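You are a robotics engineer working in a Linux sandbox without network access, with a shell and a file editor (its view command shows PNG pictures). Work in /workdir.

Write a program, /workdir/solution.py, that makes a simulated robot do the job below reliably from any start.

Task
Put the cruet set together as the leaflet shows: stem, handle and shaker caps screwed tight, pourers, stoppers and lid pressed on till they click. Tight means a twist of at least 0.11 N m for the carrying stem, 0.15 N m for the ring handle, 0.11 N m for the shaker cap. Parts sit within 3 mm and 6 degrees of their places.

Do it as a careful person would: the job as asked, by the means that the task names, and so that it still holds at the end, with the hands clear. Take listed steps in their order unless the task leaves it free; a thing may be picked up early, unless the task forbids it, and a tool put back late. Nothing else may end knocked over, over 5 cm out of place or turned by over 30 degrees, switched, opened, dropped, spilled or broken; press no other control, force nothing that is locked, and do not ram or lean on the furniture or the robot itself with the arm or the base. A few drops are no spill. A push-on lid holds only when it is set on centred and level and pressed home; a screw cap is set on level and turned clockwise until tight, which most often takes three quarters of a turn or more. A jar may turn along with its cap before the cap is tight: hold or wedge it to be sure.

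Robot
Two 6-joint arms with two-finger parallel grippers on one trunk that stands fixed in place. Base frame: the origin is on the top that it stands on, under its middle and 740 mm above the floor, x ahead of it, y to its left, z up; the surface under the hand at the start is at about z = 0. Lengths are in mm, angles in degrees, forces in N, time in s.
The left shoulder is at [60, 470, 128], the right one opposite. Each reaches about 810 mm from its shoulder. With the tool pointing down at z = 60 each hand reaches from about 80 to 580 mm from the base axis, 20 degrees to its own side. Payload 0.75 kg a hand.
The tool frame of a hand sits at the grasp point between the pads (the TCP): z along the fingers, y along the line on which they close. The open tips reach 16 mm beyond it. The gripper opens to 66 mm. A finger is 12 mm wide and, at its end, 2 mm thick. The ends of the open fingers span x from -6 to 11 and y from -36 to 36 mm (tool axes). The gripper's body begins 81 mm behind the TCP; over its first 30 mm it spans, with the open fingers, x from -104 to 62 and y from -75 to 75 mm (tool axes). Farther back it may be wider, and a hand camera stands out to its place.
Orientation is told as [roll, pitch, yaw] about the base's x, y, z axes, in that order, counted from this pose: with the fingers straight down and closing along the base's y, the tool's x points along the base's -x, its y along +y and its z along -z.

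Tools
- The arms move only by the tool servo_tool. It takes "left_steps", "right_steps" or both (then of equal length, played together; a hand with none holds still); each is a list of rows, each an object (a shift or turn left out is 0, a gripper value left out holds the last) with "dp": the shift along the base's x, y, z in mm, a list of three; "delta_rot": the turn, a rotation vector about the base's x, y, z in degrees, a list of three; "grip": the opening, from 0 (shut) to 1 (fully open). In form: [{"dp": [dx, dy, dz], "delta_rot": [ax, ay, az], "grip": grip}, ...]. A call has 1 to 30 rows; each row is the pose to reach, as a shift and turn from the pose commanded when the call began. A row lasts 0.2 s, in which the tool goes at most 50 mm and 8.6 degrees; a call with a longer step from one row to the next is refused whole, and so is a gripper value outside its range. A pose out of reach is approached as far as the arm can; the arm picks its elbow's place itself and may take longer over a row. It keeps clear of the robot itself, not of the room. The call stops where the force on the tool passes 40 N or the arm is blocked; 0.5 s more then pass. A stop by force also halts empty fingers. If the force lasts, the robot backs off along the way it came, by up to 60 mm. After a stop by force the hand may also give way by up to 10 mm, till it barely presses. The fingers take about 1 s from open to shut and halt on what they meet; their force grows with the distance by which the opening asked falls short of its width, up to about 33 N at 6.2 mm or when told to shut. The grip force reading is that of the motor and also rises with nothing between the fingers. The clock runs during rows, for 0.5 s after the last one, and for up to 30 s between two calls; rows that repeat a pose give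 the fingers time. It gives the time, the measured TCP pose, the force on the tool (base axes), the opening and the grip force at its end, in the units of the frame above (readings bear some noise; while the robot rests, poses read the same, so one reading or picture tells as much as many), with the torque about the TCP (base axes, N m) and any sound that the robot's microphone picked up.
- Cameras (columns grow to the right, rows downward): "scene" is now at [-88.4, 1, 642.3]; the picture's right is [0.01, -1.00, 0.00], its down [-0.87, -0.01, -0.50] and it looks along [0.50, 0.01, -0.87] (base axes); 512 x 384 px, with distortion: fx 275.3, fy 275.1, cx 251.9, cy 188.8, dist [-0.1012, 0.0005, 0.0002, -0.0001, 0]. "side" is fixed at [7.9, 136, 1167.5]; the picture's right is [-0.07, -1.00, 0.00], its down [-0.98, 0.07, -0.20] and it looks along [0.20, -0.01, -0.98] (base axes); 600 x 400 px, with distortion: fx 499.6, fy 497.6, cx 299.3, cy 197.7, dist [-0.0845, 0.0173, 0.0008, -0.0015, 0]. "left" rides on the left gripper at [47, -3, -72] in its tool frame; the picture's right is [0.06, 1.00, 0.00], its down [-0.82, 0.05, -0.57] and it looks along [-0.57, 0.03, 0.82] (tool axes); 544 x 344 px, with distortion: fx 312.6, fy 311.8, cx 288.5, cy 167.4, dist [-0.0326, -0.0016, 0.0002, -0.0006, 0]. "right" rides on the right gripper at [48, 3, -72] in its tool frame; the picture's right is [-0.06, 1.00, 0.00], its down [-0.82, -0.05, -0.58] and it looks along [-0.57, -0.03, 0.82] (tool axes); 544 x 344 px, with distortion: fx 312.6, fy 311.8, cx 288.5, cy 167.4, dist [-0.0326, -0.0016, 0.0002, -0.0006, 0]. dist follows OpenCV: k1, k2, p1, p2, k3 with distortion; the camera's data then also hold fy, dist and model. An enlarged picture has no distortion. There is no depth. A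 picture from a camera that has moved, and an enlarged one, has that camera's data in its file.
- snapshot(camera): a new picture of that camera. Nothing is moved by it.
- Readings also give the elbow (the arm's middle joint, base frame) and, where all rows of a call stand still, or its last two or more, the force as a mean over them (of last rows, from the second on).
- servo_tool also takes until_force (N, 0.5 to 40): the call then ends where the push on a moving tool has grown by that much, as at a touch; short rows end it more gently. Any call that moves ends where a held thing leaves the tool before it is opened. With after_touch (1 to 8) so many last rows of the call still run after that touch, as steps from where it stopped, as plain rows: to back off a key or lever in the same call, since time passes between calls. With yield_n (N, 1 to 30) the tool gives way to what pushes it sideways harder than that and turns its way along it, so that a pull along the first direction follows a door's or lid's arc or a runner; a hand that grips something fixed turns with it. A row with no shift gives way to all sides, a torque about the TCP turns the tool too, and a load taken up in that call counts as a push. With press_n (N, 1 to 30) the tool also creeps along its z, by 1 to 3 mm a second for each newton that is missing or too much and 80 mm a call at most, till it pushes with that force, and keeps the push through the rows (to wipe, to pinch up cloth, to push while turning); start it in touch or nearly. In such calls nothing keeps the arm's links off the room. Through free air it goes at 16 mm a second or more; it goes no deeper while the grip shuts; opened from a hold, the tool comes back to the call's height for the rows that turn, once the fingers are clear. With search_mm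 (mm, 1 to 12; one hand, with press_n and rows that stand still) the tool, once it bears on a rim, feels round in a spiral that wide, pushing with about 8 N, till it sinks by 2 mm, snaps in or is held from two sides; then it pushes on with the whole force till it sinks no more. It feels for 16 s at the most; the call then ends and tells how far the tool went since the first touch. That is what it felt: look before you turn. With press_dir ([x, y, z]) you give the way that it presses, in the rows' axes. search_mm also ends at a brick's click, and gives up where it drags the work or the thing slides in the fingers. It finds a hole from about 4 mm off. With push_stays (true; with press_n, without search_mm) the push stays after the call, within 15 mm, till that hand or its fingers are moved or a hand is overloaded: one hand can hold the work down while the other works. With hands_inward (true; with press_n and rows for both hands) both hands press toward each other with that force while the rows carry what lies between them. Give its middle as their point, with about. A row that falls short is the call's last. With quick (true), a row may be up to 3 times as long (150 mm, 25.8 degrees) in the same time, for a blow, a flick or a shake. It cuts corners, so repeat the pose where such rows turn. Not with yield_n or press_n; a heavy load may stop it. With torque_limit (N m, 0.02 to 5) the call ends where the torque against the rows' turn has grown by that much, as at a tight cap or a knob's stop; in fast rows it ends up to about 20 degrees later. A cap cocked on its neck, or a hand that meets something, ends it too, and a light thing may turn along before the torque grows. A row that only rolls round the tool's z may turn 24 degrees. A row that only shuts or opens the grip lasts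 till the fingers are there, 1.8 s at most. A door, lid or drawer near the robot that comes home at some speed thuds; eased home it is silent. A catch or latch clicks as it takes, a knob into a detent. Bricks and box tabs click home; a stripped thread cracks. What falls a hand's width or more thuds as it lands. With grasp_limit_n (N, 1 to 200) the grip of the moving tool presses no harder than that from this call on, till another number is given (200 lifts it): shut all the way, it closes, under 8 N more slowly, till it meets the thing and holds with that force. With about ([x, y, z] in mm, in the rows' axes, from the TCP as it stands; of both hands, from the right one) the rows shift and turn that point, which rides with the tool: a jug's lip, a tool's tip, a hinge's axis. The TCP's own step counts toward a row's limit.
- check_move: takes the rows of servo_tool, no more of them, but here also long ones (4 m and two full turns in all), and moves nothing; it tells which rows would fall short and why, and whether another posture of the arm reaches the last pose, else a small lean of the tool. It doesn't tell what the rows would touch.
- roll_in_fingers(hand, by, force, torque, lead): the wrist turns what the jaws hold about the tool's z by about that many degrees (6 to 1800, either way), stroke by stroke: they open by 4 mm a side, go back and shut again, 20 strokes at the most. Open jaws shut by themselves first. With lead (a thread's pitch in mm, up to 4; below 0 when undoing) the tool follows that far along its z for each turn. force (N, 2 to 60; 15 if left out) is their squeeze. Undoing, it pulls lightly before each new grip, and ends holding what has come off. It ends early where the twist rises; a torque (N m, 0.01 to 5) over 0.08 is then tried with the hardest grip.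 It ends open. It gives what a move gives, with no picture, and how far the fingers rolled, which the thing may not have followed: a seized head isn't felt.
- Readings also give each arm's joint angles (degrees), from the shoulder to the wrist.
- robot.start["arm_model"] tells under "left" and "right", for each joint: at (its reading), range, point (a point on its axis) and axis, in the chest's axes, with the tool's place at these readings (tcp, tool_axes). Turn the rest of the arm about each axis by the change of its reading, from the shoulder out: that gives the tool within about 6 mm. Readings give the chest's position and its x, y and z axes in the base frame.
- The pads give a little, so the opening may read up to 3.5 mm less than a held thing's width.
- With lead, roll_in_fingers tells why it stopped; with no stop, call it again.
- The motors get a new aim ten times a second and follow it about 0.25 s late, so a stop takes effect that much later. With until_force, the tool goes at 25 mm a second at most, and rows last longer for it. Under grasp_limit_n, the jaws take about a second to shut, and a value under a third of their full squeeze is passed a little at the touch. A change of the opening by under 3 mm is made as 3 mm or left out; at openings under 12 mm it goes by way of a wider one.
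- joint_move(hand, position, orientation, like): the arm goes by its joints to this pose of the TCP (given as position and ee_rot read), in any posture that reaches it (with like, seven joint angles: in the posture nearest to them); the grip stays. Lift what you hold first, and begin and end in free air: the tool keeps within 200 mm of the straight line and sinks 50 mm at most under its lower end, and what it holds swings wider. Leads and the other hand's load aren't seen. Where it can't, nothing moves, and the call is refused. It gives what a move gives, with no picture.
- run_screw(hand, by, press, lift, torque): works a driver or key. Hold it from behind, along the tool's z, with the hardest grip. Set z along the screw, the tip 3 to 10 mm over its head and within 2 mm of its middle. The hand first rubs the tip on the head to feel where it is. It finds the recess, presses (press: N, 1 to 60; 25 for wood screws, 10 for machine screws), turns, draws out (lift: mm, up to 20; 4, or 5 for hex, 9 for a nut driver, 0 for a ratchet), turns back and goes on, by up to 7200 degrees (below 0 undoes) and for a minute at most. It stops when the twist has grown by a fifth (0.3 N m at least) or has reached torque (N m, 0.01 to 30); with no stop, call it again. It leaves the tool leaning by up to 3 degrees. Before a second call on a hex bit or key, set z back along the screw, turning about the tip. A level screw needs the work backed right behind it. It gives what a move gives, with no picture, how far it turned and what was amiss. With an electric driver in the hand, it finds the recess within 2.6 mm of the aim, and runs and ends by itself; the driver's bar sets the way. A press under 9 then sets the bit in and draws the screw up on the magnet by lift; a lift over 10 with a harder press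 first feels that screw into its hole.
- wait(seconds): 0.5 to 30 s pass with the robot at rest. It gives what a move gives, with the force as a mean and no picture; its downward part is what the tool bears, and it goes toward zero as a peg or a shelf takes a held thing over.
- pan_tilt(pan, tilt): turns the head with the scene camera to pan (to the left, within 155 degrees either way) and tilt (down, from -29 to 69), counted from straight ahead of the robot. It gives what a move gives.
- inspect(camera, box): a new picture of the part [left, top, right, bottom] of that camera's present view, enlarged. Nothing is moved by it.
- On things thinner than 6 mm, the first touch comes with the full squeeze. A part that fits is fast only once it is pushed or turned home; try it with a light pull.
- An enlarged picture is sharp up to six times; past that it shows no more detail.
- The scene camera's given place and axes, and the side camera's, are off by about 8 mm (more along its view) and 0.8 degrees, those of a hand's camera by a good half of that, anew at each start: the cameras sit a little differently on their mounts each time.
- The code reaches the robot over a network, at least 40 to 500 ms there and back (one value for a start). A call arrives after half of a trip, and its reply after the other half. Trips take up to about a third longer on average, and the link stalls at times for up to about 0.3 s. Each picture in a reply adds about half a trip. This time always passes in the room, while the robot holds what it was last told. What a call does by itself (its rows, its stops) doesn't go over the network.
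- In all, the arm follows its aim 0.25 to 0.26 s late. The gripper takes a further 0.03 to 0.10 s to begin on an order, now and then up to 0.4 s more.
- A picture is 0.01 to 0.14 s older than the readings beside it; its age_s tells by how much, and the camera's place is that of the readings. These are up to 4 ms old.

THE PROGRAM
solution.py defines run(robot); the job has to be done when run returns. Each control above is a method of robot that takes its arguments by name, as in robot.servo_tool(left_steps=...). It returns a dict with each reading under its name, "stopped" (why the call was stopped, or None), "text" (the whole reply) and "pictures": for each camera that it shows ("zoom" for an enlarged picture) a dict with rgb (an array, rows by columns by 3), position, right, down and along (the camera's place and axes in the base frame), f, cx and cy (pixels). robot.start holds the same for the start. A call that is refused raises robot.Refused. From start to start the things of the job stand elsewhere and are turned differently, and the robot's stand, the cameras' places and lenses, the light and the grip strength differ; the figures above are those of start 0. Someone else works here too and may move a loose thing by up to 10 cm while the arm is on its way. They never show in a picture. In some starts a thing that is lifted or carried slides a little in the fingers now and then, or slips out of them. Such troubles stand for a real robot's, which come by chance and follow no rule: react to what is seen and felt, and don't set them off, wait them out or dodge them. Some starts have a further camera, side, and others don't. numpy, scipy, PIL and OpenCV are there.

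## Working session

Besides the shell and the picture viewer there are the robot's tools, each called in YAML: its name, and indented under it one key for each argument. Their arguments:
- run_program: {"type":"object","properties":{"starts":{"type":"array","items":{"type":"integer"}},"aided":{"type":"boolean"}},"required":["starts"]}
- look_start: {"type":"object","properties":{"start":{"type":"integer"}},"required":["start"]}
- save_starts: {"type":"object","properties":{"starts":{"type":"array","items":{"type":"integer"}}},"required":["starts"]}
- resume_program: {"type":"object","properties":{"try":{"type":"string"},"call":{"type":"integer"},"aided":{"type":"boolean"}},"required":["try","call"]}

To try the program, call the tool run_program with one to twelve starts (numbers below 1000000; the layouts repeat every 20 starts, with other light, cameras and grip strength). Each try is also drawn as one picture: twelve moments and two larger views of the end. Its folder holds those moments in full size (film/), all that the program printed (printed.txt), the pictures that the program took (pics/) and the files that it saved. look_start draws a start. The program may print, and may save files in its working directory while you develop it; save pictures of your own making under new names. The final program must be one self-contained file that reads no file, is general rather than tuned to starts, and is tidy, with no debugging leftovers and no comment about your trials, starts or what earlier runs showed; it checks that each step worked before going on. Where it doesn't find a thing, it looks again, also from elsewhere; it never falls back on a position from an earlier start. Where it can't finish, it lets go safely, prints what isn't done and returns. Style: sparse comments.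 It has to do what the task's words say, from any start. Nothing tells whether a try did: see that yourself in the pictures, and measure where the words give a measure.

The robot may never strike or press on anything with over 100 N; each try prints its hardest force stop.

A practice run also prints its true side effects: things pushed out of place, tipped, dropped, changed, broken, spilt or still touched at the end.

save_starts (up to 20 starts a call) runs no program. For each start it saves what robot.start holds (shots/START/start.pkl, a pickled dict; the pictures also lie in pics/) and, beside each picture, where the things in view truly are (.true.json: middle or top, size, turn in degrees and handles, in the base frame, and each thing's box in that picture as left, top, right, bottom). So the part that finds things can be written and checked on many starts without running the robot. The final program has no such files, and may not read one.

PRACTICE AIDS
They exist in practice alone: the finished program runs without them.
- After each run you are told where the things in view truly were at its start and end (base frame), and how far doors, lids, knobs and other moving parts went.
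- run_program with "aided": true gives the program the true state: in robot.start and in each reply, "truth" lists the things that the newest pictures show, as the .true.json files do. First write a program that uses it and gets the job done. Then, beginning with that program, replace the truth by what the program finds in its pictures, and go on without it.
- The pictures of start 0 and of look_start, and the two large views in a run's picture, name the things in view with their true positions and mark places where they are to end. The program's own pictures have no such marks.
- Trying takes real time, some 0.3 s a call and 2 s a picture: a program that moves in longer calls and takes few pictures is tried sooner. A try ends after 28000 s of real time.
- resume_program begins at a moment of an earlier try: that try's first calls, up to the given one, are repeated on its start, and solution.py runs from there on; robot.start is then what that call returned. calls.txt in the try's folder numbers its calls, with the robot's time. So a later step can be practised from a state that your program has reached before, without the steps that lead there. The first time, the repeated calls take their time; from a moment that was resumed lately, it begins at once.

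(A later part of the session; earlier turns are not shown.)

```bash
cd /workdir && cat src/kin.py src/model.py
```

```text
"""Puts the cruet set together with two arms, a head camera and the two hand cameras.

Lengths are in mm and angles in degrees. Poses are 4 x 4 frames in the base frame.
"""
import itertools

import cv2
import numpy as np
from scipy import ndimage, optimize
from scipy.spatial.transform import Rotation

# ---------------------------------------------------------------- frames and kinematics

X, Y, Z = np.eye(3)
DOWN = np.diag([-1.0, 1.0, -1.0])
SIDE = {'left': 1.0, 'right': -1.0}
UPPER, FORE, WRIST, ELBOW_SET = 305.94, 300.0, 199.7, 11.31


def unit(v):
    return np.asarray(v, float) / np.linalg.norm(v)


def turn(vec):
    """Rotation matrix of a rotation vector in degrees."""
    return cv2.Rodrigues(np.radians(np.asarray(vec, float)))[0]


def turn_of(R):
    return Rotation.from_matrix(R[:3, :3]).as_rotvec(degrees=True)


def frame(p=(0, 0, 0), R=np.eye(3)):
    T = np.eye(4)
    T[:3, :3], T[:3, 3] = R, p
    return T


def inv(T):
    return frame(-T[:3, :3].T @ T[:3, 3], T[:3, :3].T)


def apply(T, pts):
    return np.asarray(pts, float) @ T[:3, :3].T + T[:3, 3]


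def wrap(a, period=360.0):
    return (a + period / 2) % period - period / 2


def angle(a, b):
    return float(np.degrees(np.arctan2(np.linalg.norm(np.cross(a, b)), np.dot(a, b))))


def bearing(v):
    return float(np.degrees(np.arctan2(v[1], v[0])))


def shifted(T, d):
    return frame(T[:3, 3] + d, T[:3, :3])


def spun(T, degrees, centre):
    """The frame turned about the vertical through a point."""
    R = turn(degrees * Z)
    return frame(centre + R @ (T[:3, 3] - centre), R @ T[:3, :3])


def standing(p, yaw=0.0):
    return frame(p, turn(yaw * Z))


def step_pose(T, x):
    return frame(T[:3, 3] + x[:3], turn(x[3:]) @ T[:3, :3])


def pose_gap(T, U):
    return np.r_[T[:3, 3] - U[:3, 3], turn_of(T[:3, :3] @ U[:3, :3].T)]


def state_of(T):
    """A tool frame as position, yaw, bank of the closing axis and lean about that axis."""
    return np.r_[T[:3, 3], Rotation.from_matrix(T[:3, :3] @ DOWN).as_euler('ZXY', degrees=True)]


def frame_of(state):
    return frame(state[:3], turn(state[3] * Z) @ turn(state[4] * X) @ turn(state[5] * Y) @ DOWN)


def shoulder(hand):
    return np.array([60.0, 470.0 * SIDE[hand], 128.0])


def links(hand, q):
    """Elbow, wrist and tool frame for the six joint angles."""
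    s = SIDE[hand]
    R = turn(-s * q[0] * Z)
    elbow = shoulder(hand) + R @ turn((q[1] + ELBOW_SET) * Y) @ (UPPER * Z)
    R = R @ turn((q[1] + q[2] - 90) * Y)
    wrist = elbow + FORE * R[:, 0]
    R = R @ turn(-s * q[3] * X) @ turn(q[4] * Y) @ turn(-s * q[5] * X)
    return elbow, wrist, frame(wrist + WRIST * R[:, 0], np.column_stack([-R[:, 2], R[:, 1], R[:, 0]]))


def fk(hand, q):
    return links(hand, q)[2]


def span(hand, T):
    """From the shoulder to the wrist."""
    return T[:3, 3] - WRIST * T[:3, 2] - shoulder(hand)


def ik(hand, T):
    """Joint angles for a tool frame, with the elbow up and the wrist bent forward."""
    s, w = SIDE[hand], span(hand, T)
    r, d = np.hypot(w[0], w[1]), min(max(np.linalg.norm(w), 20), UPPER + FORE - 0.01)
    q0 = -s * bearing(w)
    lean = np.degrees(np.arctan2(r, w[2]) - np.arccos((UPPER ** 2 + d * d - FORE ** 2) / (2 * UPPER * d)))
    bend = 180 - np.degrees(np.arccos((UPPER ** 2 + FORE ** 2 - d * d) / (2 * UPPER * FORE)))
    M = (turn(-s * q0 * Z) @ turn((lean + bend - 90) * Y)).T @ np.column_stack([T[:3, 2], T[:3, 1], -T[:3, 0]])
    q3, q5 = -s * bearing([-M[2, 0], M[1, 0]]), -s * bearing([M[0, 2], M[0, 1]])
    q4 = bearing([M[0, 0], np.hypot(M[1, 0], M[2, 0])])
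    return np.array([q0, lean - ELBOW_SET, bend + ELBOW_SET, q3, q4, q5])


def strain(hand, T):
    """How awkward a tool frame is for the arm; infinite where it is out of reach."""
    q, d = ik(hand, T), np.linalg.norm(span(hand, T))
    if d > 599 or not (-95 < q[1] < 66 and q[2] < 160 and 18 < q[4] < 119) or max(abs(q[[0, 3, 5]])) > 166:
        return np.inf
    over = np.array([(d - 550) / 30, (40 - q[4]) / 15, (q[4] - 105) / 12, (abs(q[3]) - 90) / 50,
                     (abs(q[5]) - 110) / 50, (q[2] - 140) / 15])
    return float(np.sum(np.maximum(over, 0) ** 2))


def read_pose(reply, hand):
    R = Rotation.from_euler('xyz', reply[hand + '_ee_rot'], degrees=True).as_matrix()
    return frame(reply[hand + '_position'], R @ DOWN)


def camera_frame(picture):
    u, _, vt = np.linalg.svd(np.column_stack([picture['right'], picture['down'], picture['along']]))
    return frame(picture['position'], u @ vt)


# ---------------------------------------------------------------- the things

BLOCK_TOP, POCKET_FLOOR, TRAY_FLOOR, TRAY_RIM = 32.0, 12.0, 4.0, 17.0
SEATS = {'oil cruet': (-63.0, 36.0), 'vinegar cruet': (63.0, 36.0), 'stem': (0.0, 36.0),
         'salt shaker': (-66.0, -33.0), 'pepper shaker': (66.0, -33.0), 'pot': (0.0, -33.0)}
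POCKETS = [lambda step: circle(28.3, BLOCK_TOP, step, SEATS['oil cruet']),
           lambda step: circle(25.3, BLOCK_TOP, step, SEATS['vinegar cruet']),
           lambda step: circle(16.7, BLOCK_TOP, step, SEATS['pot']),
           lambda step: rectangle(17.8, 17.8, BLOCK_TOP, step, SEATS['salt shaker']),
           lambda step: rectangle(17.8, 17.8, BLOCK_TOP, step, SEATS['pepper shaker'])]


class Kind:
    """A kind of thing, standing on its own origin.

    bulk: sections as (radius, bottom, top); hold: height and width of the grip;
    period: after how many degrees it looks the same again, 0 if it is round.
    """

    def __init__(self, shapes, bulk, hold=(0, 0), period=0):
        self.shapes, self.bulk, self.period = shapes, bulk, period
        self.grip_height, self.width = hold
        self.height, self.radius = bulk[-1][2], max(b[0] for b in bulk)
        corner = 1.35 if period == 90 else 1.0
        self.points = np.concatenate([circle(r * corner, z, 8.0)[0] for r, low, high in bulk
                                      for z in np.linspace(low, high, 2 + int((high - low) / 20))])


def bottle(r, shoulder_z, neck, neck_z, bore, height, label):
    rise = neck_z - shoulder_z
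    curve = [(r + (neck - r) * k, shoulder_z + rise * t, 0)
             for t, k in ((0, 0), (0.24, 0.09), (0.55, 0.52), (0.77, 0.83), (1, 1))]
    shape = Lathe([(r - 1.5, 0, 0), (r, 1.5, 0), *curve, (neck, height - 1, 0), (neck - 1, height, 1)],
                  rings=[(bore, height), *((r + 0.1, z) for z in label)])
    bulk = [(r + 0.3, 0, shoulder_z + 10), (0.72 * r, shoulder_z + 10, neck_z - 8), (neck + 0.3, neck_z - 8, height)]
    return Kind([shape], bulk, hold=(height - 6, 2 * neck))


OIL = bottle(27.2, 62, 12.4, 92.6, 8.8, 105, (44, 63))
VINEGAR = bottle(24.2, 50, 10.8, 78.3, 7.3, 92, (28, 46))
SHAKER = Kind([Slab(16.9, 16.9, 2, 0, 50), Lathe([(12.1, 50, 1), (12.1, 60, 0), (11, 62, 1)], rings=[(8.85, 62)])],
              [(17, 0, 50), (12.2, 50, 62)], hold=(42, 33.8), period=90)
POT = Kind([Lathe([(16.1, 0, 0), (16.1, 70, 1)], rings=[(12.8, 70)])], [(16.3, 0, 70)], hold=(60, 32.2))
STEM = Kind([Lathe([(11, 0, 0), (11, 13.5, 0), (8, 18.5, 0), (8, 119, 1), (2.3, 119, 0), (2.3, 129, 0)])],
            [(11, 0, 16), (8, 16, 130)], hold=(52, 16))
POURER = Kind([Lathe([(4.9, 0, 0), (6.4, 2, 0), (6.4, 11.7, 0), (13.3, 11.7, 1), (13.3, 23.3, 1), (4, 23.3, 1),
                      (4, 36, 0), (3, 37, 1)])], [(6.5, 0, 12), (13.4, 12, 23.5), (4, 23.5, 37)], hold=(18, 26.6))
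STOPPER = Kind([Lathe([(8, 0, 1), (8, 18.6, 0), (5.7, 22, 1)], rings=[(3.8, 0)])], [(8, 0, 22)], hold=(12, 16))
CAP = Kind([Lathe([(15.3, 0, 0), (15.3, 11.4, 0), (13, 14.5, 1)])], [(15.4, 0, 14.5)], hold=(8.5, 30.6))
LID = Kind([Lathe([(12.5, 0, 0), (12.5, 8.5, 0), (16.9, 8.5, 1), (16.9, 17.5, 0), (15.5, 19, 1)])],
           [(12.5, 0, 8.5), (17, 8.5, 19)], hold=(15, 33.8))
RING = Kind([Lathe([(9, 0, 0), (9, 13, 0), (5, 15, 0), (5, 17, 0)]), Hoop(19, 3.5, 37)],
            [(9, 0, 14), (23, 14, 60)], hold=(8.5, 18), period=180)
CUP = Kind([Lathe([(11, 0, 0), (11, 13, 1)], rings=[(7, 13)])], [(11, 0, 13)])
BLOCK = Kind([Slab(105, 75, 8, 0, BLOCK_TOP, POCKETS), Lathe([(2.3, BLOCK_TOP, 0), (2.3, 45, 1)], at=SEATS['stem'])],
             [(105, 0, BLOCK_TOP)], period=360)
TRAY_HALF = np.array([135.0, 105.0])


class Thing:
    def __init__(self, name, kind):
        self.name, self.kind = name, kind
        self.pose = None
        self.base = self.place = None

    @property
    def upright(self):
        return self.pose[2, 2] > 0.9

    @property
    def middle(self):
        return apply(self.pose, self.kind.height / 2 * Z)

    def prisms(self):
        """Its bulk as upright prisms: middle x, y, heading, half length, half width, rounding, top."""
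        T = self.pose
        if self.kind is BLOCK:
            stud = apply(T, [*SEATS['stem'], 46])
            return [(*T[:2, 3], bearing(T[:, 0]), 97, 67, 8, T[2, 3] + BLOCK_TOP), (*stud[:2], 0, 0, 0, 3, stud[2])]
        out = []
        for i, (r, low, high) in enumerate(self.kind.bulk):
            c = apply(T, (low + high) / 2 * Z)
            if abs(T[2, 2]) < 0.9:
                out.append((*c[:2], bearing(T[:, 2]), (high - low) / 2, r, 0, c[2] + r))
            else:
                half = r - 2 if self.kind.period == 90 and i == 0 else 0
                out.append((*c[:2], bearing(T[:, 0]), half, half, r - half, c[2] + (high - low) / 2))
        return out


# ---------------------------------------------------------------- the hand

TIP = 16.4
FINGER = np.array([(TIP, -1.5, 8.5, 1.7), (-10, -11, 13.5, 14), (-50, -26, 24, 30), (-81, -30, 30, 30)])
HOUSINGS = [((-32, -75, -115), (32, 75, -80)), ((35, -14, -95), (62, 14, -58)),
            ((-104, -45, -150), (-30, 45, -81)), ((-35, -35, -235), (35, 35, -115))]


def box_points(low, high, step):
    axes = [np.linspace(a, b, 2 + int((b - a) / step)) for a, b in zip(low, high)]
    pts = np.array(list(itertools.product(*axes)))
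    return pts[np.any((pts == low) | (pts == high), axis=1)]


def finger_points(width, levels=(TIP, 13, 9, 4, -2, -9, -17, -26, -36, -47, -58, -70)):
    out = []
    for z in levels:
        back, front, thick = (np.interp(-z, -FINGER[:, 0], FINGER[:, k]) for k in (1, 2, 3))
        out += [(x, s * (width / 2 + y), z) for s in (-1, 1) for y in (0, thick)
                for x in np.linspace(back, front, 3 if z > -20 else 5)]
    return np.array(out)


HOUSING = np.concatenate([box_points(low, high, step) for (low, high), step in zip(HOUSINGS, (13, 11, 15, 24))])


class Fingers:
    """The edges of the fingertips that a hand's camera sees, in the tool's frame."""

    def __init__(self, width):
        self.half = width / 2 - 0.12

    def inside(self, p, margin):
        return np.zeros(p.shape[:-1], bool)

    def contour(self, eye, step):
        path = np.array([(-14.4, 3.6, -19.6), (-1.5, 0, TIP), (8.5, 0, TIP), (8.5, 1.7, TIP), (13.4, 13.8, -9.6)])
        path = path + self.half * Y
        return join([line(a * (1, s, 1), b * (1, s, 1), step) for s in (-1, 1) for a, b in zip(path, path[1:])])
```

```bash
cd /workdir && cat src/arm.py src/plan.py
```

```text
# ---------------------------------------------------------------- cameras and arms

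class Setback(Exception):
    """A step did not work out and has to be begun again."""


def enlarge(robot, name, camera, points, least=1 / 6):
    """A picture of the part of a camera's view that holds the given points."""
    lens = robot.start['pictures'][name]
    size = np.array(lens['rgb'].shape[1::-1], float)
    c = apply(inv(camera), points)
    xy = np.clip(c[:, :2] / np.maximum(c[:, 2:], 10), -1.1, 1.1)
    uv = xy * (1 + lens['dist'][0] * (xy ** 2).sum(1, keepdims=True)) * lens['f'] + [lens['cx'], lens['cy']]
    low, high = np.clip(uv.min(0), 0, size), np.clip(uv.max(0), 0, size)
    half = size / 2 * np.clip(max((high - low) / size), least, 1)
    centre = np.clip((low + high) / 2, half, size - half)
    box = np.clip(np.round(np.r_[centre - half, centre + half]), 0, np.r_[size, size])
    return robot.inspect(camera=name, box=[int(b) for b in box])['pictures']['zoom']


def padded(points, margin):
    return np.concatenate([points + s * margin * axis for s in (-1, 1) for axis in (X, Y)])


def between(a, b, stride=30.0, swing=6.0):
    """Tool states from a (left out) to b, in steps no longer than given."""
    d = b - a
    n = int(max(np.linalg.norm(d[:3]) / stride, np.linalg.norm(d[3:]) / swing)) + 1
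    return [a + d * k / n for k in range(1, n + 1)]


class Arm:
    """One arm. Its poses are true ones: the readings, corrected by the calibrated joint offsets."""

    DEAD_BAND = np.array([0.25, 0.5, 0.35, 0.1, 0.15, 0.2])

    def __init__(self, robot, hand):
        self.robot, self.hand = robot, hand
        self.offsets, self.lead = np.zeros(6), np.zeros(6)
        self.load = self.in_hand = None
        self.note(robot.start)
        self.nominal = self.mount = inv(self.read) @ camera_frame(robot.start['pictures'][hand])

    def note(self, reply):
        self.reply, self.read = reply, read_pose(reply, self.hand)
        self.width = reply[self.hand + '_width']
        if self.load:
            self.load.pose = self.pose @ self.in_hand

    @property
    def pose(self):
        return fk(self.hand, ik(self.hand, self.read) + self.offsets)

    def send(self, rows, **options):
        self.note(self.robot.servo_tool(**{self.hand + '_steps': rows}, **options))
        return self.reply['stopped']

    def play(self, poses, **options):
        """Runs through tool frames; tells why it stopped early, if it did.

        Each joint is led by its friction's dead band in the way that it is moving.
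        """
        origin, last = self.read, ik(self.hand, self.pose)
        before, aims = self.lead, []
        for T in poses:
            q = ik(self.hand, T)
            self.lead, last = np.clip(self.lead + 2 * (q - last), -self.DEAD_BAND, self.DEAD_BAND), q
            aims.append(fk(self.hand, q - self.offsets + self.lead - before))
        for part in np.array_split(aims, 1 + (len(aims) - 1) // 24):
            gaps = [pose_gap(T, origin).tolist() for T in part]
            if self.send([{'dp': g[:3], 'delta_rot': g[3:]} for g in gaps], **options):
                return self.reply['stopped']
            origin = part[-1]
        return None

    def follow(self, states, stride=30.0):
        """Moves through free air along a path of tool states."""
        path = [s for a, b in zip(states, states[1:]) for s in between(a, b, stride)]
        path = [(states[0] + path[0]) / 2, *path[:-1], (path[-1] + [states[0], *path][-2]) / 2, path[-1], path[-1]]
        if self.play([frame_of(s) for s in path]):
            raise Setback(f'the {self.hand} arm was stopped on its way')

    def go(self, T, stride=20.0, within=5.0):
        """Moves straight to a tool frame."""
        for _ in range(3):
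            a, b = state_of(self.pose), state_of(T)
            b[3:] = a[3:] + wrap(b[3:] - a[3:])
            self.follow([a, b], stride)
            if np.linalg.norm(self.pose[:3, 3] - T[:3, 3]) < within:
                return

    def settle(self, T, point, within=0.6):
        """Brings a point of the tool exactly to where it lies at T, ready for a move downward.

        It comes in from above and from one side every time, so that the joints' friction acts alike.
        """
        for k, gain in enumerate((1, 1, 0.7, 0.6, 0.6, 0.6, 0.6)):
            aim = step_pose(self.pose, gain * pose_gap(T, self.pose))
            run_up = [fk(self.hand, ik(self.hand, shifted(aim, 8 * share * Z)) - [0.5 * share, 0, 0, 0, 0, 0])
                      for share in (0.6, 1, 1, 0.65, 0.3, 0, 0)]
            if self.play(run_up):
                raise Setback(f'the {self.hand} arm was stopped while lining up')
            miss = apply(self.pose, point) - apply(T, point)
            if k and np.hypot(miss[0], miss[1]) < within * (1 + 0.1 * k) and abs(miss[2]) < 1.5:
                return

    def lower(self, drop, stride=4.0, **options):
        here, n = self.pose, int(abs(drop) / stride) + 1
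        return self.play([shifted(here, -drop * min(k, n) / n * Z) for k in range(1, n + 2)], **options)

    def open_to(self, width):
        if abs(width - self.width) > 2:
            self.send([{'grip': float(np.clip(width / 66.0, 0, 1))}], grasp_limit_n=200)

    def shut(self, force):
        self.send([{'grip': 0.0}] * 3, grasp_limit_n=force)

    def view(self, points, least=0.35, masked=True):
        picture = enlarge(self.robot, self.hand, self.pose @ self.mount, points, least)
        self.read = camera_frame(picture) @ inv(self.nominal)
        tool = self.pose
        view = View(picture, tool @ self.mount)
        if masked:
            pts = finger_points(self.width, (TIP, -10, -50))
            for finger in (pts[pts[:, 1] >= 0], pts[pts[:, 1] <= 0]):
                uv = np.clip(view.project(apply(tool, finger)), -9000, 9000)
                cv2.fillConvexPoly(view.covered, cv2.convexHull(uv.astype(np.int32)), 1)
            view.covered = cv2.dilate(view.covered, np.ones((2 * int(view.f / 150) + 1,) * 2, np.uint8))
        return view

    def find_mount(self):
        """Finds where the camera really sits from the fingers in its picture."""
        for width in (40, 30, 52):
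            self.open_to(width)
            tool = self.pose
            view = self.view(apply(tool, padded(finger_points(self.width, (TIP, -15)), 6)), masked=False)
            view.camera = self.nominal
            fit = max((refine([view], [Fingers(self.width)], np.eye(4), belief(6, 0.5), search=14, start=frame(dz * Z))
                       for dz in (-6, 0, 6)), key=lambda f: f.share)
            if fit.share > 0.7:
                self.mount = inv(fit.pose) @ self.nominal
                return
        raise Setback(f'the {self.hand} camera does not show its fingers')


# ---------------------------------------------------------------- planning

class Room:
    """What stands in the way, as upright prisms."""

    def __init__(self, prisms):
        self.prisms = np.array(prisms, float)

    def clearance(self, points):
        low, high = points.min(0), points.max(0)
        p = self.prisms
        reach = np.hypot(p[:, 3], p[:, 4]) + p[:, 5] + 30
        p = p[(p[:, 6] > low[2] - 30) & np.all(np.abs(p[:, :2] - np.clip(p[:, :2], low[:2], high[:2])) < reach[:, None], 1)]
        if not len(p):
            return 30.0
        c, s = np.cos(np.radians(p[:, 2])), np.sin(np.radians(p[:, 2]))
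        dx, dy = points[:, :1] - p[:, 0], points[:, 1:2] - p[:, 1]
        u, v = np.abs(dx * c + dy * s) - p[:, 3], np.abs(dy * c - dx * s) - p[:, 4]
        flat = np.sqrt(np.maximum(u, 0) ** 2 + np.maximum(v, 0) ** 2) + np.minimum(np.maximum(u, v), 0) - p[:, 5]
        up = points[:, 2:] - p[:, 6]
        apart = np.sqrt(np.maximum(flat, 0) ** 2 + np.maximum(up, 0) ** 2) + np.minimum(np.maximum(flat, up), 0)
        return min(float(apart.min()), 30.0)


def body_clearance(room, hand, T):
    """Clearance of the gripper's body, the wrist and the forearm."""
    elbow, wrist, _ = links(hand, ik(hand, T))
    forearm = wrist + np.outer(np.linspace(0, 0.7, 6), elbow - wrist)
    return min(room.clearance(apply(T, HOUSING)), room.clearance(padded(forearm - 25 * Z, 30)))


def route(room, arm, goal):
    """A free path of tool states from where the arm stands to a tool frame."""
    parts = finger_points(arm.width)
    if arm.load:
        parts = np.r_[parts, apply(arm.in_hand, arm.load.kind.points)]

    def clearance(state):
        T = frame_of(state)
        return min(room.clearance(apply(T, parts)), body_clearance(room, arm.hand, T))

    start, end = state_of(arm.pose), state_of(goal)
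    ends = [(s[:3], clearance(s) - 2) for s in (start, end)]
    stuck = strain(arm.hand, arm.pose) == np.inf

    def free(a, b, margin):
        steps = between(a, b, 15.0, 7.0)
        q = np.array([ik(arm.hand, frame_of(s)) for s in [a, *steps]])
        if np.abs(np.diff(q, axis=0)).max() > 25:
            return False
        for s in steps[len(steps) // 2::-1] + steps[len(steps) // 2 + 1:]:
            need = min(margin, *(c + 0.2 * np.linalg.norm(s[:3] - p) for p, c in ends))
            leaving = stuck and np.linalg.norm((s - start) * [1, 1, 1, 3, 3, 3]) < 40
            if (strain(arm.hand, frame_of(s)) == np.inf and not leaving) or clearance(s) < need:
                return False
        return True

    short = wrap(end[3] - start[3])
    goals = [np.r_[end[:3], start[3] + d, end[4:]] for d in (short, short - 360 * np.sign(short))]
    may_lean = arm.load is None or arm.load.kind not in (OIL, VINEGAR, SHAKER, POT)
    chance = np.random.default_rng(0)

    def detours(b):
        yield []
        for rise in (0, 35, 70, 110, 160):
            z = max(start[2], b[2]) + rise
            yield [np.r_[start[:2], z, start[3:]], np.r_[b[:2], z, b[3:]]]
        for _ in range(150):
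            vias = []
            for base in (start, b):
                via = start + (b - start) * np.r_[[0.0 if base is start else 1.0] * 3, [chance.uniform()] * 3]
                via[:2] += unit(shoulder(arm.hand)[:2] - via[:2]) * chance.uniform(-30, 120) + chance.normal(0, 30, 2)
                via[2] = max(start[2], b[2]) + chance.uniform(-20, 140)
                via[5] += chance.normal(0, 20) * may_lean
                vias.append(via)
            yield vias

    for margin in (22.0, 12.0):
        for both in zip(*map(detours, goals)):
            for vias, b in zip(both, goals):
                states = [start, *vias, b]
                if (all(strain(arm.hand, frame_of(s)) < np.inf for s in vias)
                        and all(free(s, t, margin) for s, t in zip(states, states[1:]))):
                    return states
    raise Setback(f'the {arm.hand} arm finds no free way')


PAD = np.array([1.5, 0.0, TIP - 4])


def grasp(kind, spin, lean):
    """The tool in a thing's own frame, with the pads at its grip."""
    R = turn(spin * Z) @ turn(lean * Y) @ DOWN
    return frame(kind.grip_height * Z - R @ PAD, R)


def grip_spins(kind, pose):
    """The ways round its own axis that a thing can be gripped, with the jaws level."""
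    if pose[2, 2] < 0.9:
        level = pose[:3, :3].T @ np.cross(Z, pose[:3, 2])
        return bearing(level) - 90 + np.array([0, 180])
    return np.arange(0, 360, kind.period or 15)
```

```bash
cd /workdir && cat src/job.py src/devhook.py
```

```text
# ---------------------------------------------------------------- the job

def levelled(T, z):
    return standing([*T[:2, 3], z], bearing(T[:, 0]))


class Bench:
    """The things on the table as last seen, and the two arms that look at them."""

    def __init__(self, robot):
        self.robot = robot
        self.arms = [Arm(robot, hand) for hand in SIDE]
        self.block = Thing('block', BLOCK)
        self.parts, self.cups, self.trays = {}, [], []
        for name, kind, base, height in STEPS:
            part = self.parts[name] = Thing(name, kind)
            part.goal = (self.parts.get(base, self.block), frame([*SEATS.get(name, (0, 0)), height]))

    def things(self):
        return [t for t in (self.block, *self.parts.values(), *self.cups) if t.pose is not None]

    def update(self):
        for part in self.parts.values():
            if part.base:
                part.pose = part.base.pose @ part.place

    def room(self, *skip):
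        held = [arm.load for arm in self.arms]
        prisms = [p for t in self.things() if t not in skip and t not in held for p in t.prisms()]
        prisms += [(0, 0, 0, 2000, 2000, 0, -7), (0, 0, 0, 0, 0, 58, 30), (-20, 0, 0, 20, 0, 32, 700)]
        prisms += [(*shoulder(hand)[:2], 0, 0, 0, r, top) for hand in SIDE for r, top in ((115, 25), (75, 180))]
        far = apply(self.block.pose, BLOCK.points)[:, 0].max()
        for T in self.trays:
            prisms.append((*T[:2, 3], bearing(T[:, 0]), *TRAY_HALF, 0, TRAY_FLOOR - 7))
            for s, axis in itertools.product((-1, 1), (0, 1)):
                half = TRAY_HALF * (np.arange(2) != axis)
                edge = apply(T, np.r_[s * (TRAY_HALF - 2) * (np.arange(2) == axis), 0])
                prisms.append((*edge[:2], bearing(T[:, 0]), *half, 2, TRAY_RIM))
                far = max(far, edge[0])
        prisms += [(far + 540, 0, 0, 500, 2000, 0, 130), (far + 570, 0, 0, 500, 2000, 0, 320)]
        return Room(prisms)

    def travel(self, arm, T):
        arm.follow(route(self.room(), arm, T), stride=40.0)
        if np.linalg.norm(arm.pose[:3, 3] - T[:3, 3]) > 8:
            arm.go(T)

    def park(self, arm):
        state = state_of(arm.pose)
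        T = frame_of([250, 540 * SIDE[arm.hand], 240, 20 * SIDE[arm.hand], 0, state[5] if arm.load else 0])
        if np.linalg.norm(state[:3] - T[:3, 3]) > 30:
            self.travel(arm, T)

    def make_way(self, arm):
        for other in self.arms:
            if other is not arm:
                self.park(other)

    def screens(self, thing):
        """The shapes that may hide parts of a thing."""
        near = [t for t in self.things() if t is not thing and t.kind is not BLOCK
                and np.linalg.norm(t.middle[:2] - thing.middle[:2]) < 110 + thing.kind.radius]
        return [(t.kind.shapes, t.pose) for t in near + [self.block] * (thing.base is self.block)]

    def block_views(self, arm):
        """Tool frames from which the hand's camera sees the block well, in varied postures."""
        room, target = self.room(), apply(self.block.pose, BLOCK_TOP * Z)
        ahead = bearing(target - shoulder(arm.hand))
        for roll, wanted, distance in ((0, 0, 290), (-70, -20, 260), (-140, 15, 270), (0, -35, 240),
                                       (70, 10, 260), (140, 25, 290)):
            options = []
            for lean, extra in itertools.product(range(-40, 50, 5), (0, 40, 80)):
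                T = frame_of([0, 0, 0, ahead + roll, 0, lean])
                sight = unit([-0.36, 0, 0.93])
                T = shifted(T, target - apply(T, arm.mount[:3, 3] + (distance + extra) * sight))
                cost = strain(arm.hand, T) + ((lean - wanted) / 12) ** 2 + extra / 30
                if cost < 40 and T[2, 3] > 130 and body_clearance(room, arm.hand, T) > 29:
                    if room.clearance(apply(T, finger_points(66)) - 25 * Z) > 29:
                        options.append((cost, T))
            if options:
                yield min(options, key=lambda o: o[0])[1]

    def calibrate(self):
        """Finds each arm's joint offsets, and the block's place, from views of the block."""
        seen, guess = [], self.block.pose

        def solve():
            def misfit(x):
                block = step_pose(guess, np.r_[x[12:14], 0, 0, 0, x[14]])
                out = [x[:12] / np.tile([1, 0.7, 0.7, 2.5, 2, 3], 2), x[12:] / [8, 8, 1.5]]
                for k, q, camera, fit, weight in seen:
                    arm = self.arms[k]
                    truly = fk(arm.hand, q + x[6 * k:6 * k + 6]) @ arm.mount
                    out.append(weight @ pose_gap(camera @ inv(truly) @ block, fit))
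                return np.concatenate(out)

            x = np.r_[self.arms[0].offsets, self.arms[1].offsets, pose_gap(self.block.pose, guess)[[0, 1, 5]]]
            x = optimize.least_squares(misfit, x, loss='soft_l1', f_scale=1.5).x
            self.arms[0].offsets, self.arms[1].offsets = x[:6], x[6:12]
            self.block.pose = step_pose(guess, np.r_[x[12:14], 0, 0, 0, x[14]])

        for k, arm in enumerate(self.arms):
            self.park(arm)
            arm.find_mount()
            arm.open_to(66)
            for T in self.block_views(arm):
                self.travel(arm, T)
                view = arm.view(padded(apply(self.block.pose, BLOCK.points), 25))
                prior = belief(20, 3)
                fit = refine([view], BLOCK.shapes, self.block.pose, prior, search=35)
                fit = refine([view], BLOCK.shapes, self.block.pose, prior, start=fit.pose)
                if fit.share > 0.62 and fit.count > 80:
                    spread = np.linalg.inv(fit.information + 1e-6 * np.eye(6)) + np.diag([0.25] * 3 + [0.02] * 3)
                    weight = np.linalg.inv(np.linalg.cholesky(spread))
                    seen.append((k, ik(arm.hand, arm.read), view.camera, fit.pose, weight))
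                    solve()
            self.park(arm)

    def examine(self, arm, thing, search=10.0, about=None):
        """Fits a thing that is not in the hand to a new picture from the hand's camera."""
        T, kind = thing.pose, thing.kind
        points = apply(T, kind.points)
        view = arm.view(padded(points, search + 3))
        pivot = (thing.middle if about is None else about) - T[:3, 3]
        if thing.upright:
            prior = belief([6, 6, 1.5], [0.5, 0.5, 8], pivot=pivot)
        else:
            prior = belief([6, 6, 1.5], [3, 3, 15], pivot=pivot)
        others = self.screens(thing)
        fit = refine([view], kind.shapes, T, prior, others, search)
        return refine([view], kind.shapes, T, prior, others, start=fit.pose)

    def examine_load(self, arm):
        """Fits the held thing to a new picture; it may have slid or swung between the pads."""
        part, tool = arm.load, arm.pose
        view = arm.view(padded(apply(part.pose, part.kind.points), 6))
        tool = arm.pose
        T = tool @ arm.in_hand
        prior = belief([3, 0.4, 3], [0.8, 4, 1.5], tool[:3, :3], apply(tool, PAD) - T[:3, 3])
        fit = refine([view], part.kind.shapes, T, prior, search=5)
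        fit = refine([view], part.kind.shapes, T, prior, start=fit.pose)
        if fit.share > 0.4:
            arm.in_hand = inv(tool) @ fit.pose
            part.pose = fit.pose
        return fit


STEPS = [('stem', STEM, 'block', BLOCK_TOP),
         ('oil cruet', OIL, 'block', POCKET_FLOOR), ('vinegar cruet', VINEGAR, 'block', POCKET_FLOOR),
         ('oil pourer', POURER, 'oil cruet', 93.3), ('vinegar pourer', POURER, 'vinegar cruet', 80.3),
         ('oil stopper', STOPPER, 'oil pourer', 23.3), ('vinegar stopper', STOPPER, 'vinegar pourer', 23.3),
         ('salt shaker', SHAKER, 'block', POCKET_FLOOR), ('pepper shaker', SHAKER, 'block', POCKET_FLOOR),
         ('salt cap', CAP, 'salt shaker', 50.0), ('pepper cap', CAP, 'pepper shaker', 50.0),
         ('pot', POT, 'block', POCKET_FLOOR), ('lid', LID, 'pot', 61.5), ('ring', RING, 'stem', 120.0)]
PLAY = 5.5


class Job(Bench):

    def awkwardness(self, room, arm, T, opening):
        cost = strain(arm.hand, T) + 0.5 * strain(arm.hand, shifted(T, 40 * Z))
        if cost > 60:
            return np.inf
        body = body_clearance(room, arm.hand, T)
        if body < 5:
            return np.inf
        fingers = room.clearance(apply(T, finger_points(opening)))
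        return cost + (max(0, 7 - fingers) / 2) ** 2 + (max(0, 22 - body) / 5) ** 2

    def best_grip(self, arm, part, pose, lean, room):
        """The least awkward tool frame, with its cost, for holding a part that lies at a pose."""
        tools = [pose @ grasp(part.kind, spin, lean) for spin in grip_spins(part.kind, pose)]
        costs = [self.awkwardness(room, arm, T, part.kind.width + 2 * PLAY) for T in tools]
        return min(costs), tools[int(np.argmin(costs))]

    def choose(self, part, goal, base, leans, arms):
        """The arm and the tool frames with which a part is best taken and set down."""
        here, there = self.room(part), self.room(part, base)
        best = (np.inf, None, None, None)
        for arm in arms:
            for lean, cost in leans:
                if cost < best[0]:
                    first, take = self.best_grip(arm, part, part.pose, lean, here)
                    if cost + first < best[0]:
                        second, put = self.best_grip(arm, part, goal, lean, there)
                        if cost + first + second < best[0]:
                            best = (cost + first + second, arm, take, put)
        return best

    def pick(self, arm, part, take, force):
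        grip = inv(part.pose) @ take
        self.make_way(arm)
        rise = apply(part.pose, part.kind.points)[:, 2].max() - apply(take, PAD)[2] + 22
        self.travel(arm, shifted(take, rise * Z))
        arm.open_to(part.kind.width + 2 * PLAY + 10)
        fit = self.examine(arm, part)
        if fit.share < 0.4:
            raise Setback(f'the {part.name} is not where it was seen')
        part.pose = self.rested(fit.pose, part)
        take = part.pose @ grip
        arm.open_to(part.kind.width + 2 * PLAY)
        arm.settle(shifted(take, (rise - 10) * Z), PAD, within=1.2)
        if rise > 45:
            arm.lower(rise - 20, stride=10)
            arm.settle(shifted(take, 6 * Z), PAD, within=0.8)
        arm.lower(arm.pose[2, 3] - take[2, 3], stride=6)
        arm.shut(force)
        if abs(arm.width - part.kind.width + 1.5) > 4:
            raise Setback(f'the {part.name} is not between the fingers')
        in_hand = inv(arm.pose) @ part.pose
        in_hand[1, 3] -= apply(in_hand, part.kind.grip_height * Z)[1]
        arm.load, arm.in_hand, part.base = part, in_hand, None
        self.examine_load(arm)
        arm.go(shifted(arm.pose, 45 * Z), stride=10, within=10)
        self.examine_load(arm)

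    @staticmethod
    def rested(T, part):
        """A fitted pose without the tilt and spin that only stand for its errors."""
        if T[2, 2] > 0.9:
            middle = apply(T, part.kind.grip_height * Z)
            return standing(middle - part.kind.grip_height * Z, bearing(T[:, 0]))
        axis = T[:3, 2]
        level = unit(np.cross(Z, axis))
        level *= np.sign(level @ part.pose[:3, 1]) or 1
        return frame(T[:3, 3], np.column_stack([np.cross(level, axis), level, axis]))

    def seating(self, arm, goal, like):
        """The tool frame near the given one that brings the held part to a goal."""
        part = like @ arm.in_hand
        spin = bearing((inv(goal) @ part)[:, 0])
        if arm.load.kind.period == 90:
            spin = 90 * round(spin / 90)
        return goal @ standing([0, 0, 0], spin) @ inv(arm.in_hand)

    def line_up(self, arm, put, entry):
        """Carries the held part over its place, and returns the tool frame that seats it."""
        base, place = arm.load.goal
        put = self.seating(arm, base.pose @ place, put)
        self.travel(arm, shifted(put, (entry + 28) * Z))
        self.examine_load(arm)
        fit = self.examine(arm, base, search=6, about=apply(base.pose, place[:3, 3]))
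        return self.seating(arm, fit.pose @ place, put)

    def enter(self, arm, put, entry):
        """Feels the held part into the mouth of its place; entry is the mouth's height over the seat."""
        foot = arm.in_hand[:3, 3]
        for k in range(12):
            nudge = 0.9 * np.sqrt(max(k - 1, 0) / 2) * turn(137.5 * k * Z) @ X
            arm.settle(shifted(put, nudge + (entry + 4) * Z), foot)
            arm.lower(arm.pose[2, 3] - put[2, 3] - entry + 6.5, stride=3)
            log('   peck', k, nudge[:2], apply(arm.pose, foot) - apply(put, foot)); true_state(self.robot, arm.load.name, 'block')
            if apply(arm.pose, foot)[2] < apply(put, foot)[2] + entry - 3:
                return
            arm.lower(-10)


# ---------------------------------------------------------------- development only
import pickle, os, time
np.set_printoptions(precision=2, suppress=True, linewidth=200)
_trace = open('trace.txt', 'w')
def log(*a):
    print(*a, file=_trace, flush=True)
class Spy:
    def __init__(s, robot):
        s.r = robot; s.n = 0; s.start = robot.start; s.Refused = robot.Refused; s.truth = robot.start.get('truth')
        if not s.start.get('pictures') or 'scene' not in s.start['pictures']:
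            k = int(os.getcwd().split('start')[-1]) % 20
            s.start = dict(s.start, pictures=pickle.load(open(f'/workdir/shots/{k}/start.pkl', 'rb'))['pictures'])
    def __getattr__(s, name):
        f = getattr(s.r, name)
        def call(**kw):
            s.n += 1
            r = f(**kw)
            if r.get('truth'): s.truth = r['truth']
            if name not in ('inspect', 'snapshot'):
                h = kw.get('hand') or ('left' if 'left_steps' in kw else 'right')
                rows = kw.get(h + '_steps', [{}])
                o = {k: v for k, v in kw.items() if 'steps' not in k}
                last = {k: np.round(v, 1).tolist() for k, v in rows[-1].items()}
                if h + '_position' in r:
                    log(f"#{s.n} t={r['t']} {name} {h} n={len(rows)} {list(last.values())} {o or ''} -> p={r[h+'_position']} r={r[h+'_ee_rot']} F={r[h+'_contact_force']} M={r[h+'_torque']} w={r[h+'_width']} g={r[h+'_grip_force']}", 'STOP' if r['stopped'] else '')
                extra = [l for l in r['text'].split('\n') if l and not l.startswith(('left_', 'right_', 't:', 'chest', 'head pan', 'truth')) and 'joints allow' not in l]
                if extra: log('     TEXT', ' | '.join(extra)[:600])
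            return r
        return call
_refine = refine
_count = [0]
os.makedirs('fits', exist_ok=True)
def refine(views, shapes, guess, prior, others=(), search=0.0, start=None):
    f = _refine(views, shapes, guess, prior, others, search, start)
    if not search and not QUIET[0]:
        _count[0] += 1
        v = views[0]
        im = v.rgb[..., ::-1].copy()
        im[v.covered > 0] = im[v.covered > 0] // 2 + np.array([40, 0, 0], np.uint8)
        for T, col in ((guess, (0, 255, 255)), (f.pose, (255, 0, 255))):
            for u in v.edges(shapes, T, others)[1]:
                cv2.circle(im, tuple(np.round(u * 16).astype(int)), 13, col, -1, cv2.LINE_AA, 4)
        cv2.putText(im, f'{_count[0]} {f.share:.2f} n{f.count}', (3, 14), 0, 0.5, (0, 0, 255), 1)
        cv2.imwrite(f'fits/{_count[0]:03d}.jpg', im)
        kinds = {k: g for k, g in globals().items() if isinstance(g, Kind) and g.shapes is shapes}
        pickle.dump(dict(jpg=cv2.imencode('.jpg', v.rgb, [cv2.IMWRITE_JPEG_QUALITY, 97, cv2.IMWRITE_JPEG_SAMPLING_FACTOR, cv2.IMWRITE_JPEG_SAMPLING_FACTOR_444])[1], f=v.f, centre=v.centre, camera=v.camera, covered=cv2.imencode('.png', v.covered)[1], kind=list(kinds), guess=guess, prior=prior, pose=f.pose, share=f.share,
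                         others=[([k for k, g in globals().items() if isinstance(g, Kind) and g.shapes is o][0], T) for o, T in others]), open(f'fits/{_count[0]:03d}.pkl', 'wb'))
        log(f'   fit {_count[0]} {list(kinds)[0] if kinds else ""} call {SPY[0].n} share {f.share:.2f} n {f.count} moved', pose_gap(f.pose, guess), 'at', f.pose[:3, 3])
    return f
SPY = [None]; QUIET = [False]
def from_truth(job, robot):
    tr = robot.start['truth']
    tr = tr['things'] if isinstance(tr, dict) else tr
    if isinstance(tr[0], list): tr = tr[0]
    names = {'carrying stem': 'stem', 'toothpick pot': 'pot', 'toothpick lid': 'lid', 'ring handle': 'ring'}
    for t in tr:
        if 'size' not in t: continue
        c = np.array(t['centre'], float); n = names.get(t['name'], t['name'])
        if n == 'cruet block': job.block.pose = standing([*c[:2], 0], t['yaw'])
        if n == 'parts tray': job.trays.append(standing([*c[:2], 0], t['yaw'] + 90))
        if n == 'shaker cap': n = 'salt cap' if c[1] > 0 else 'pepper cap'
        if n in job.parts:
            p = job.parts[n]
            R = turn(t['yaw'] * Z) @ turn(90 * Y * (t['tilt'] > 20))
            p.pose = frame(c - R[:, 2] * p.kind.height / 2, R)
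            if t['tilt'] < 20: p.pose[2, 3] = 5 if p.kind is POURER else 4
def true_state(robot, *names):
    r = robot.inspect(camera='scene', box=[130, 110, 400, 260])
    tr = r.get('truth') or []
    if tr and isinstance(tr[0], list): tr = tr[0]
    log('     TRUE', *[(t['name'], *[v for k, v in t.items() if k not in ('name', 'box', 'size')]) for t in tr if any(n in t['name'] for n in names)])

def checkpoint(job, tag, **more):
    name = lambda t: t and t.name
    S = dict(arms=[(a.offsets, a.mount, a.nominal, a.in_hand, name(a.load)) for a in job.arms], trays=job.trays, cups=[c.pose for c in job.cups], block=job.block.pose,
             parts={n: (p.pose, name(p.base), p.place) for n, p in job.parts.items()}, more=more)
    pickle.dump(S, open(f'cp_{tag}.pkl', 'wb')); log('CHECKPOINT', tag, 'call', SPY[0].n)
def restore(robot, path, n=0):
    job = Job(robot); S = pickle.load(open('/workdir/runs/' + path + '.pkl', 'rb')); get = lambda n: n and job.parts.get(n, job.block)
    job.trays = S['trays']; job.block.pose = S['block']; robot.n = n
    for T in S['cups']: job.cups.append(Thing('cup', CUP)); job.cups[-1].pose = T
    for n, (T, b, pl) in S['parts'].items(): p = job.parts[n]; p.pose, p.base, p.place = T, get(b), pl
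    for a, s in zip(job.arms, S['arms']): a.offsets, a.mount, a.nominal, a.in_hand = s[:4]; a.load = get(s[4])
    return job, S['more']
```

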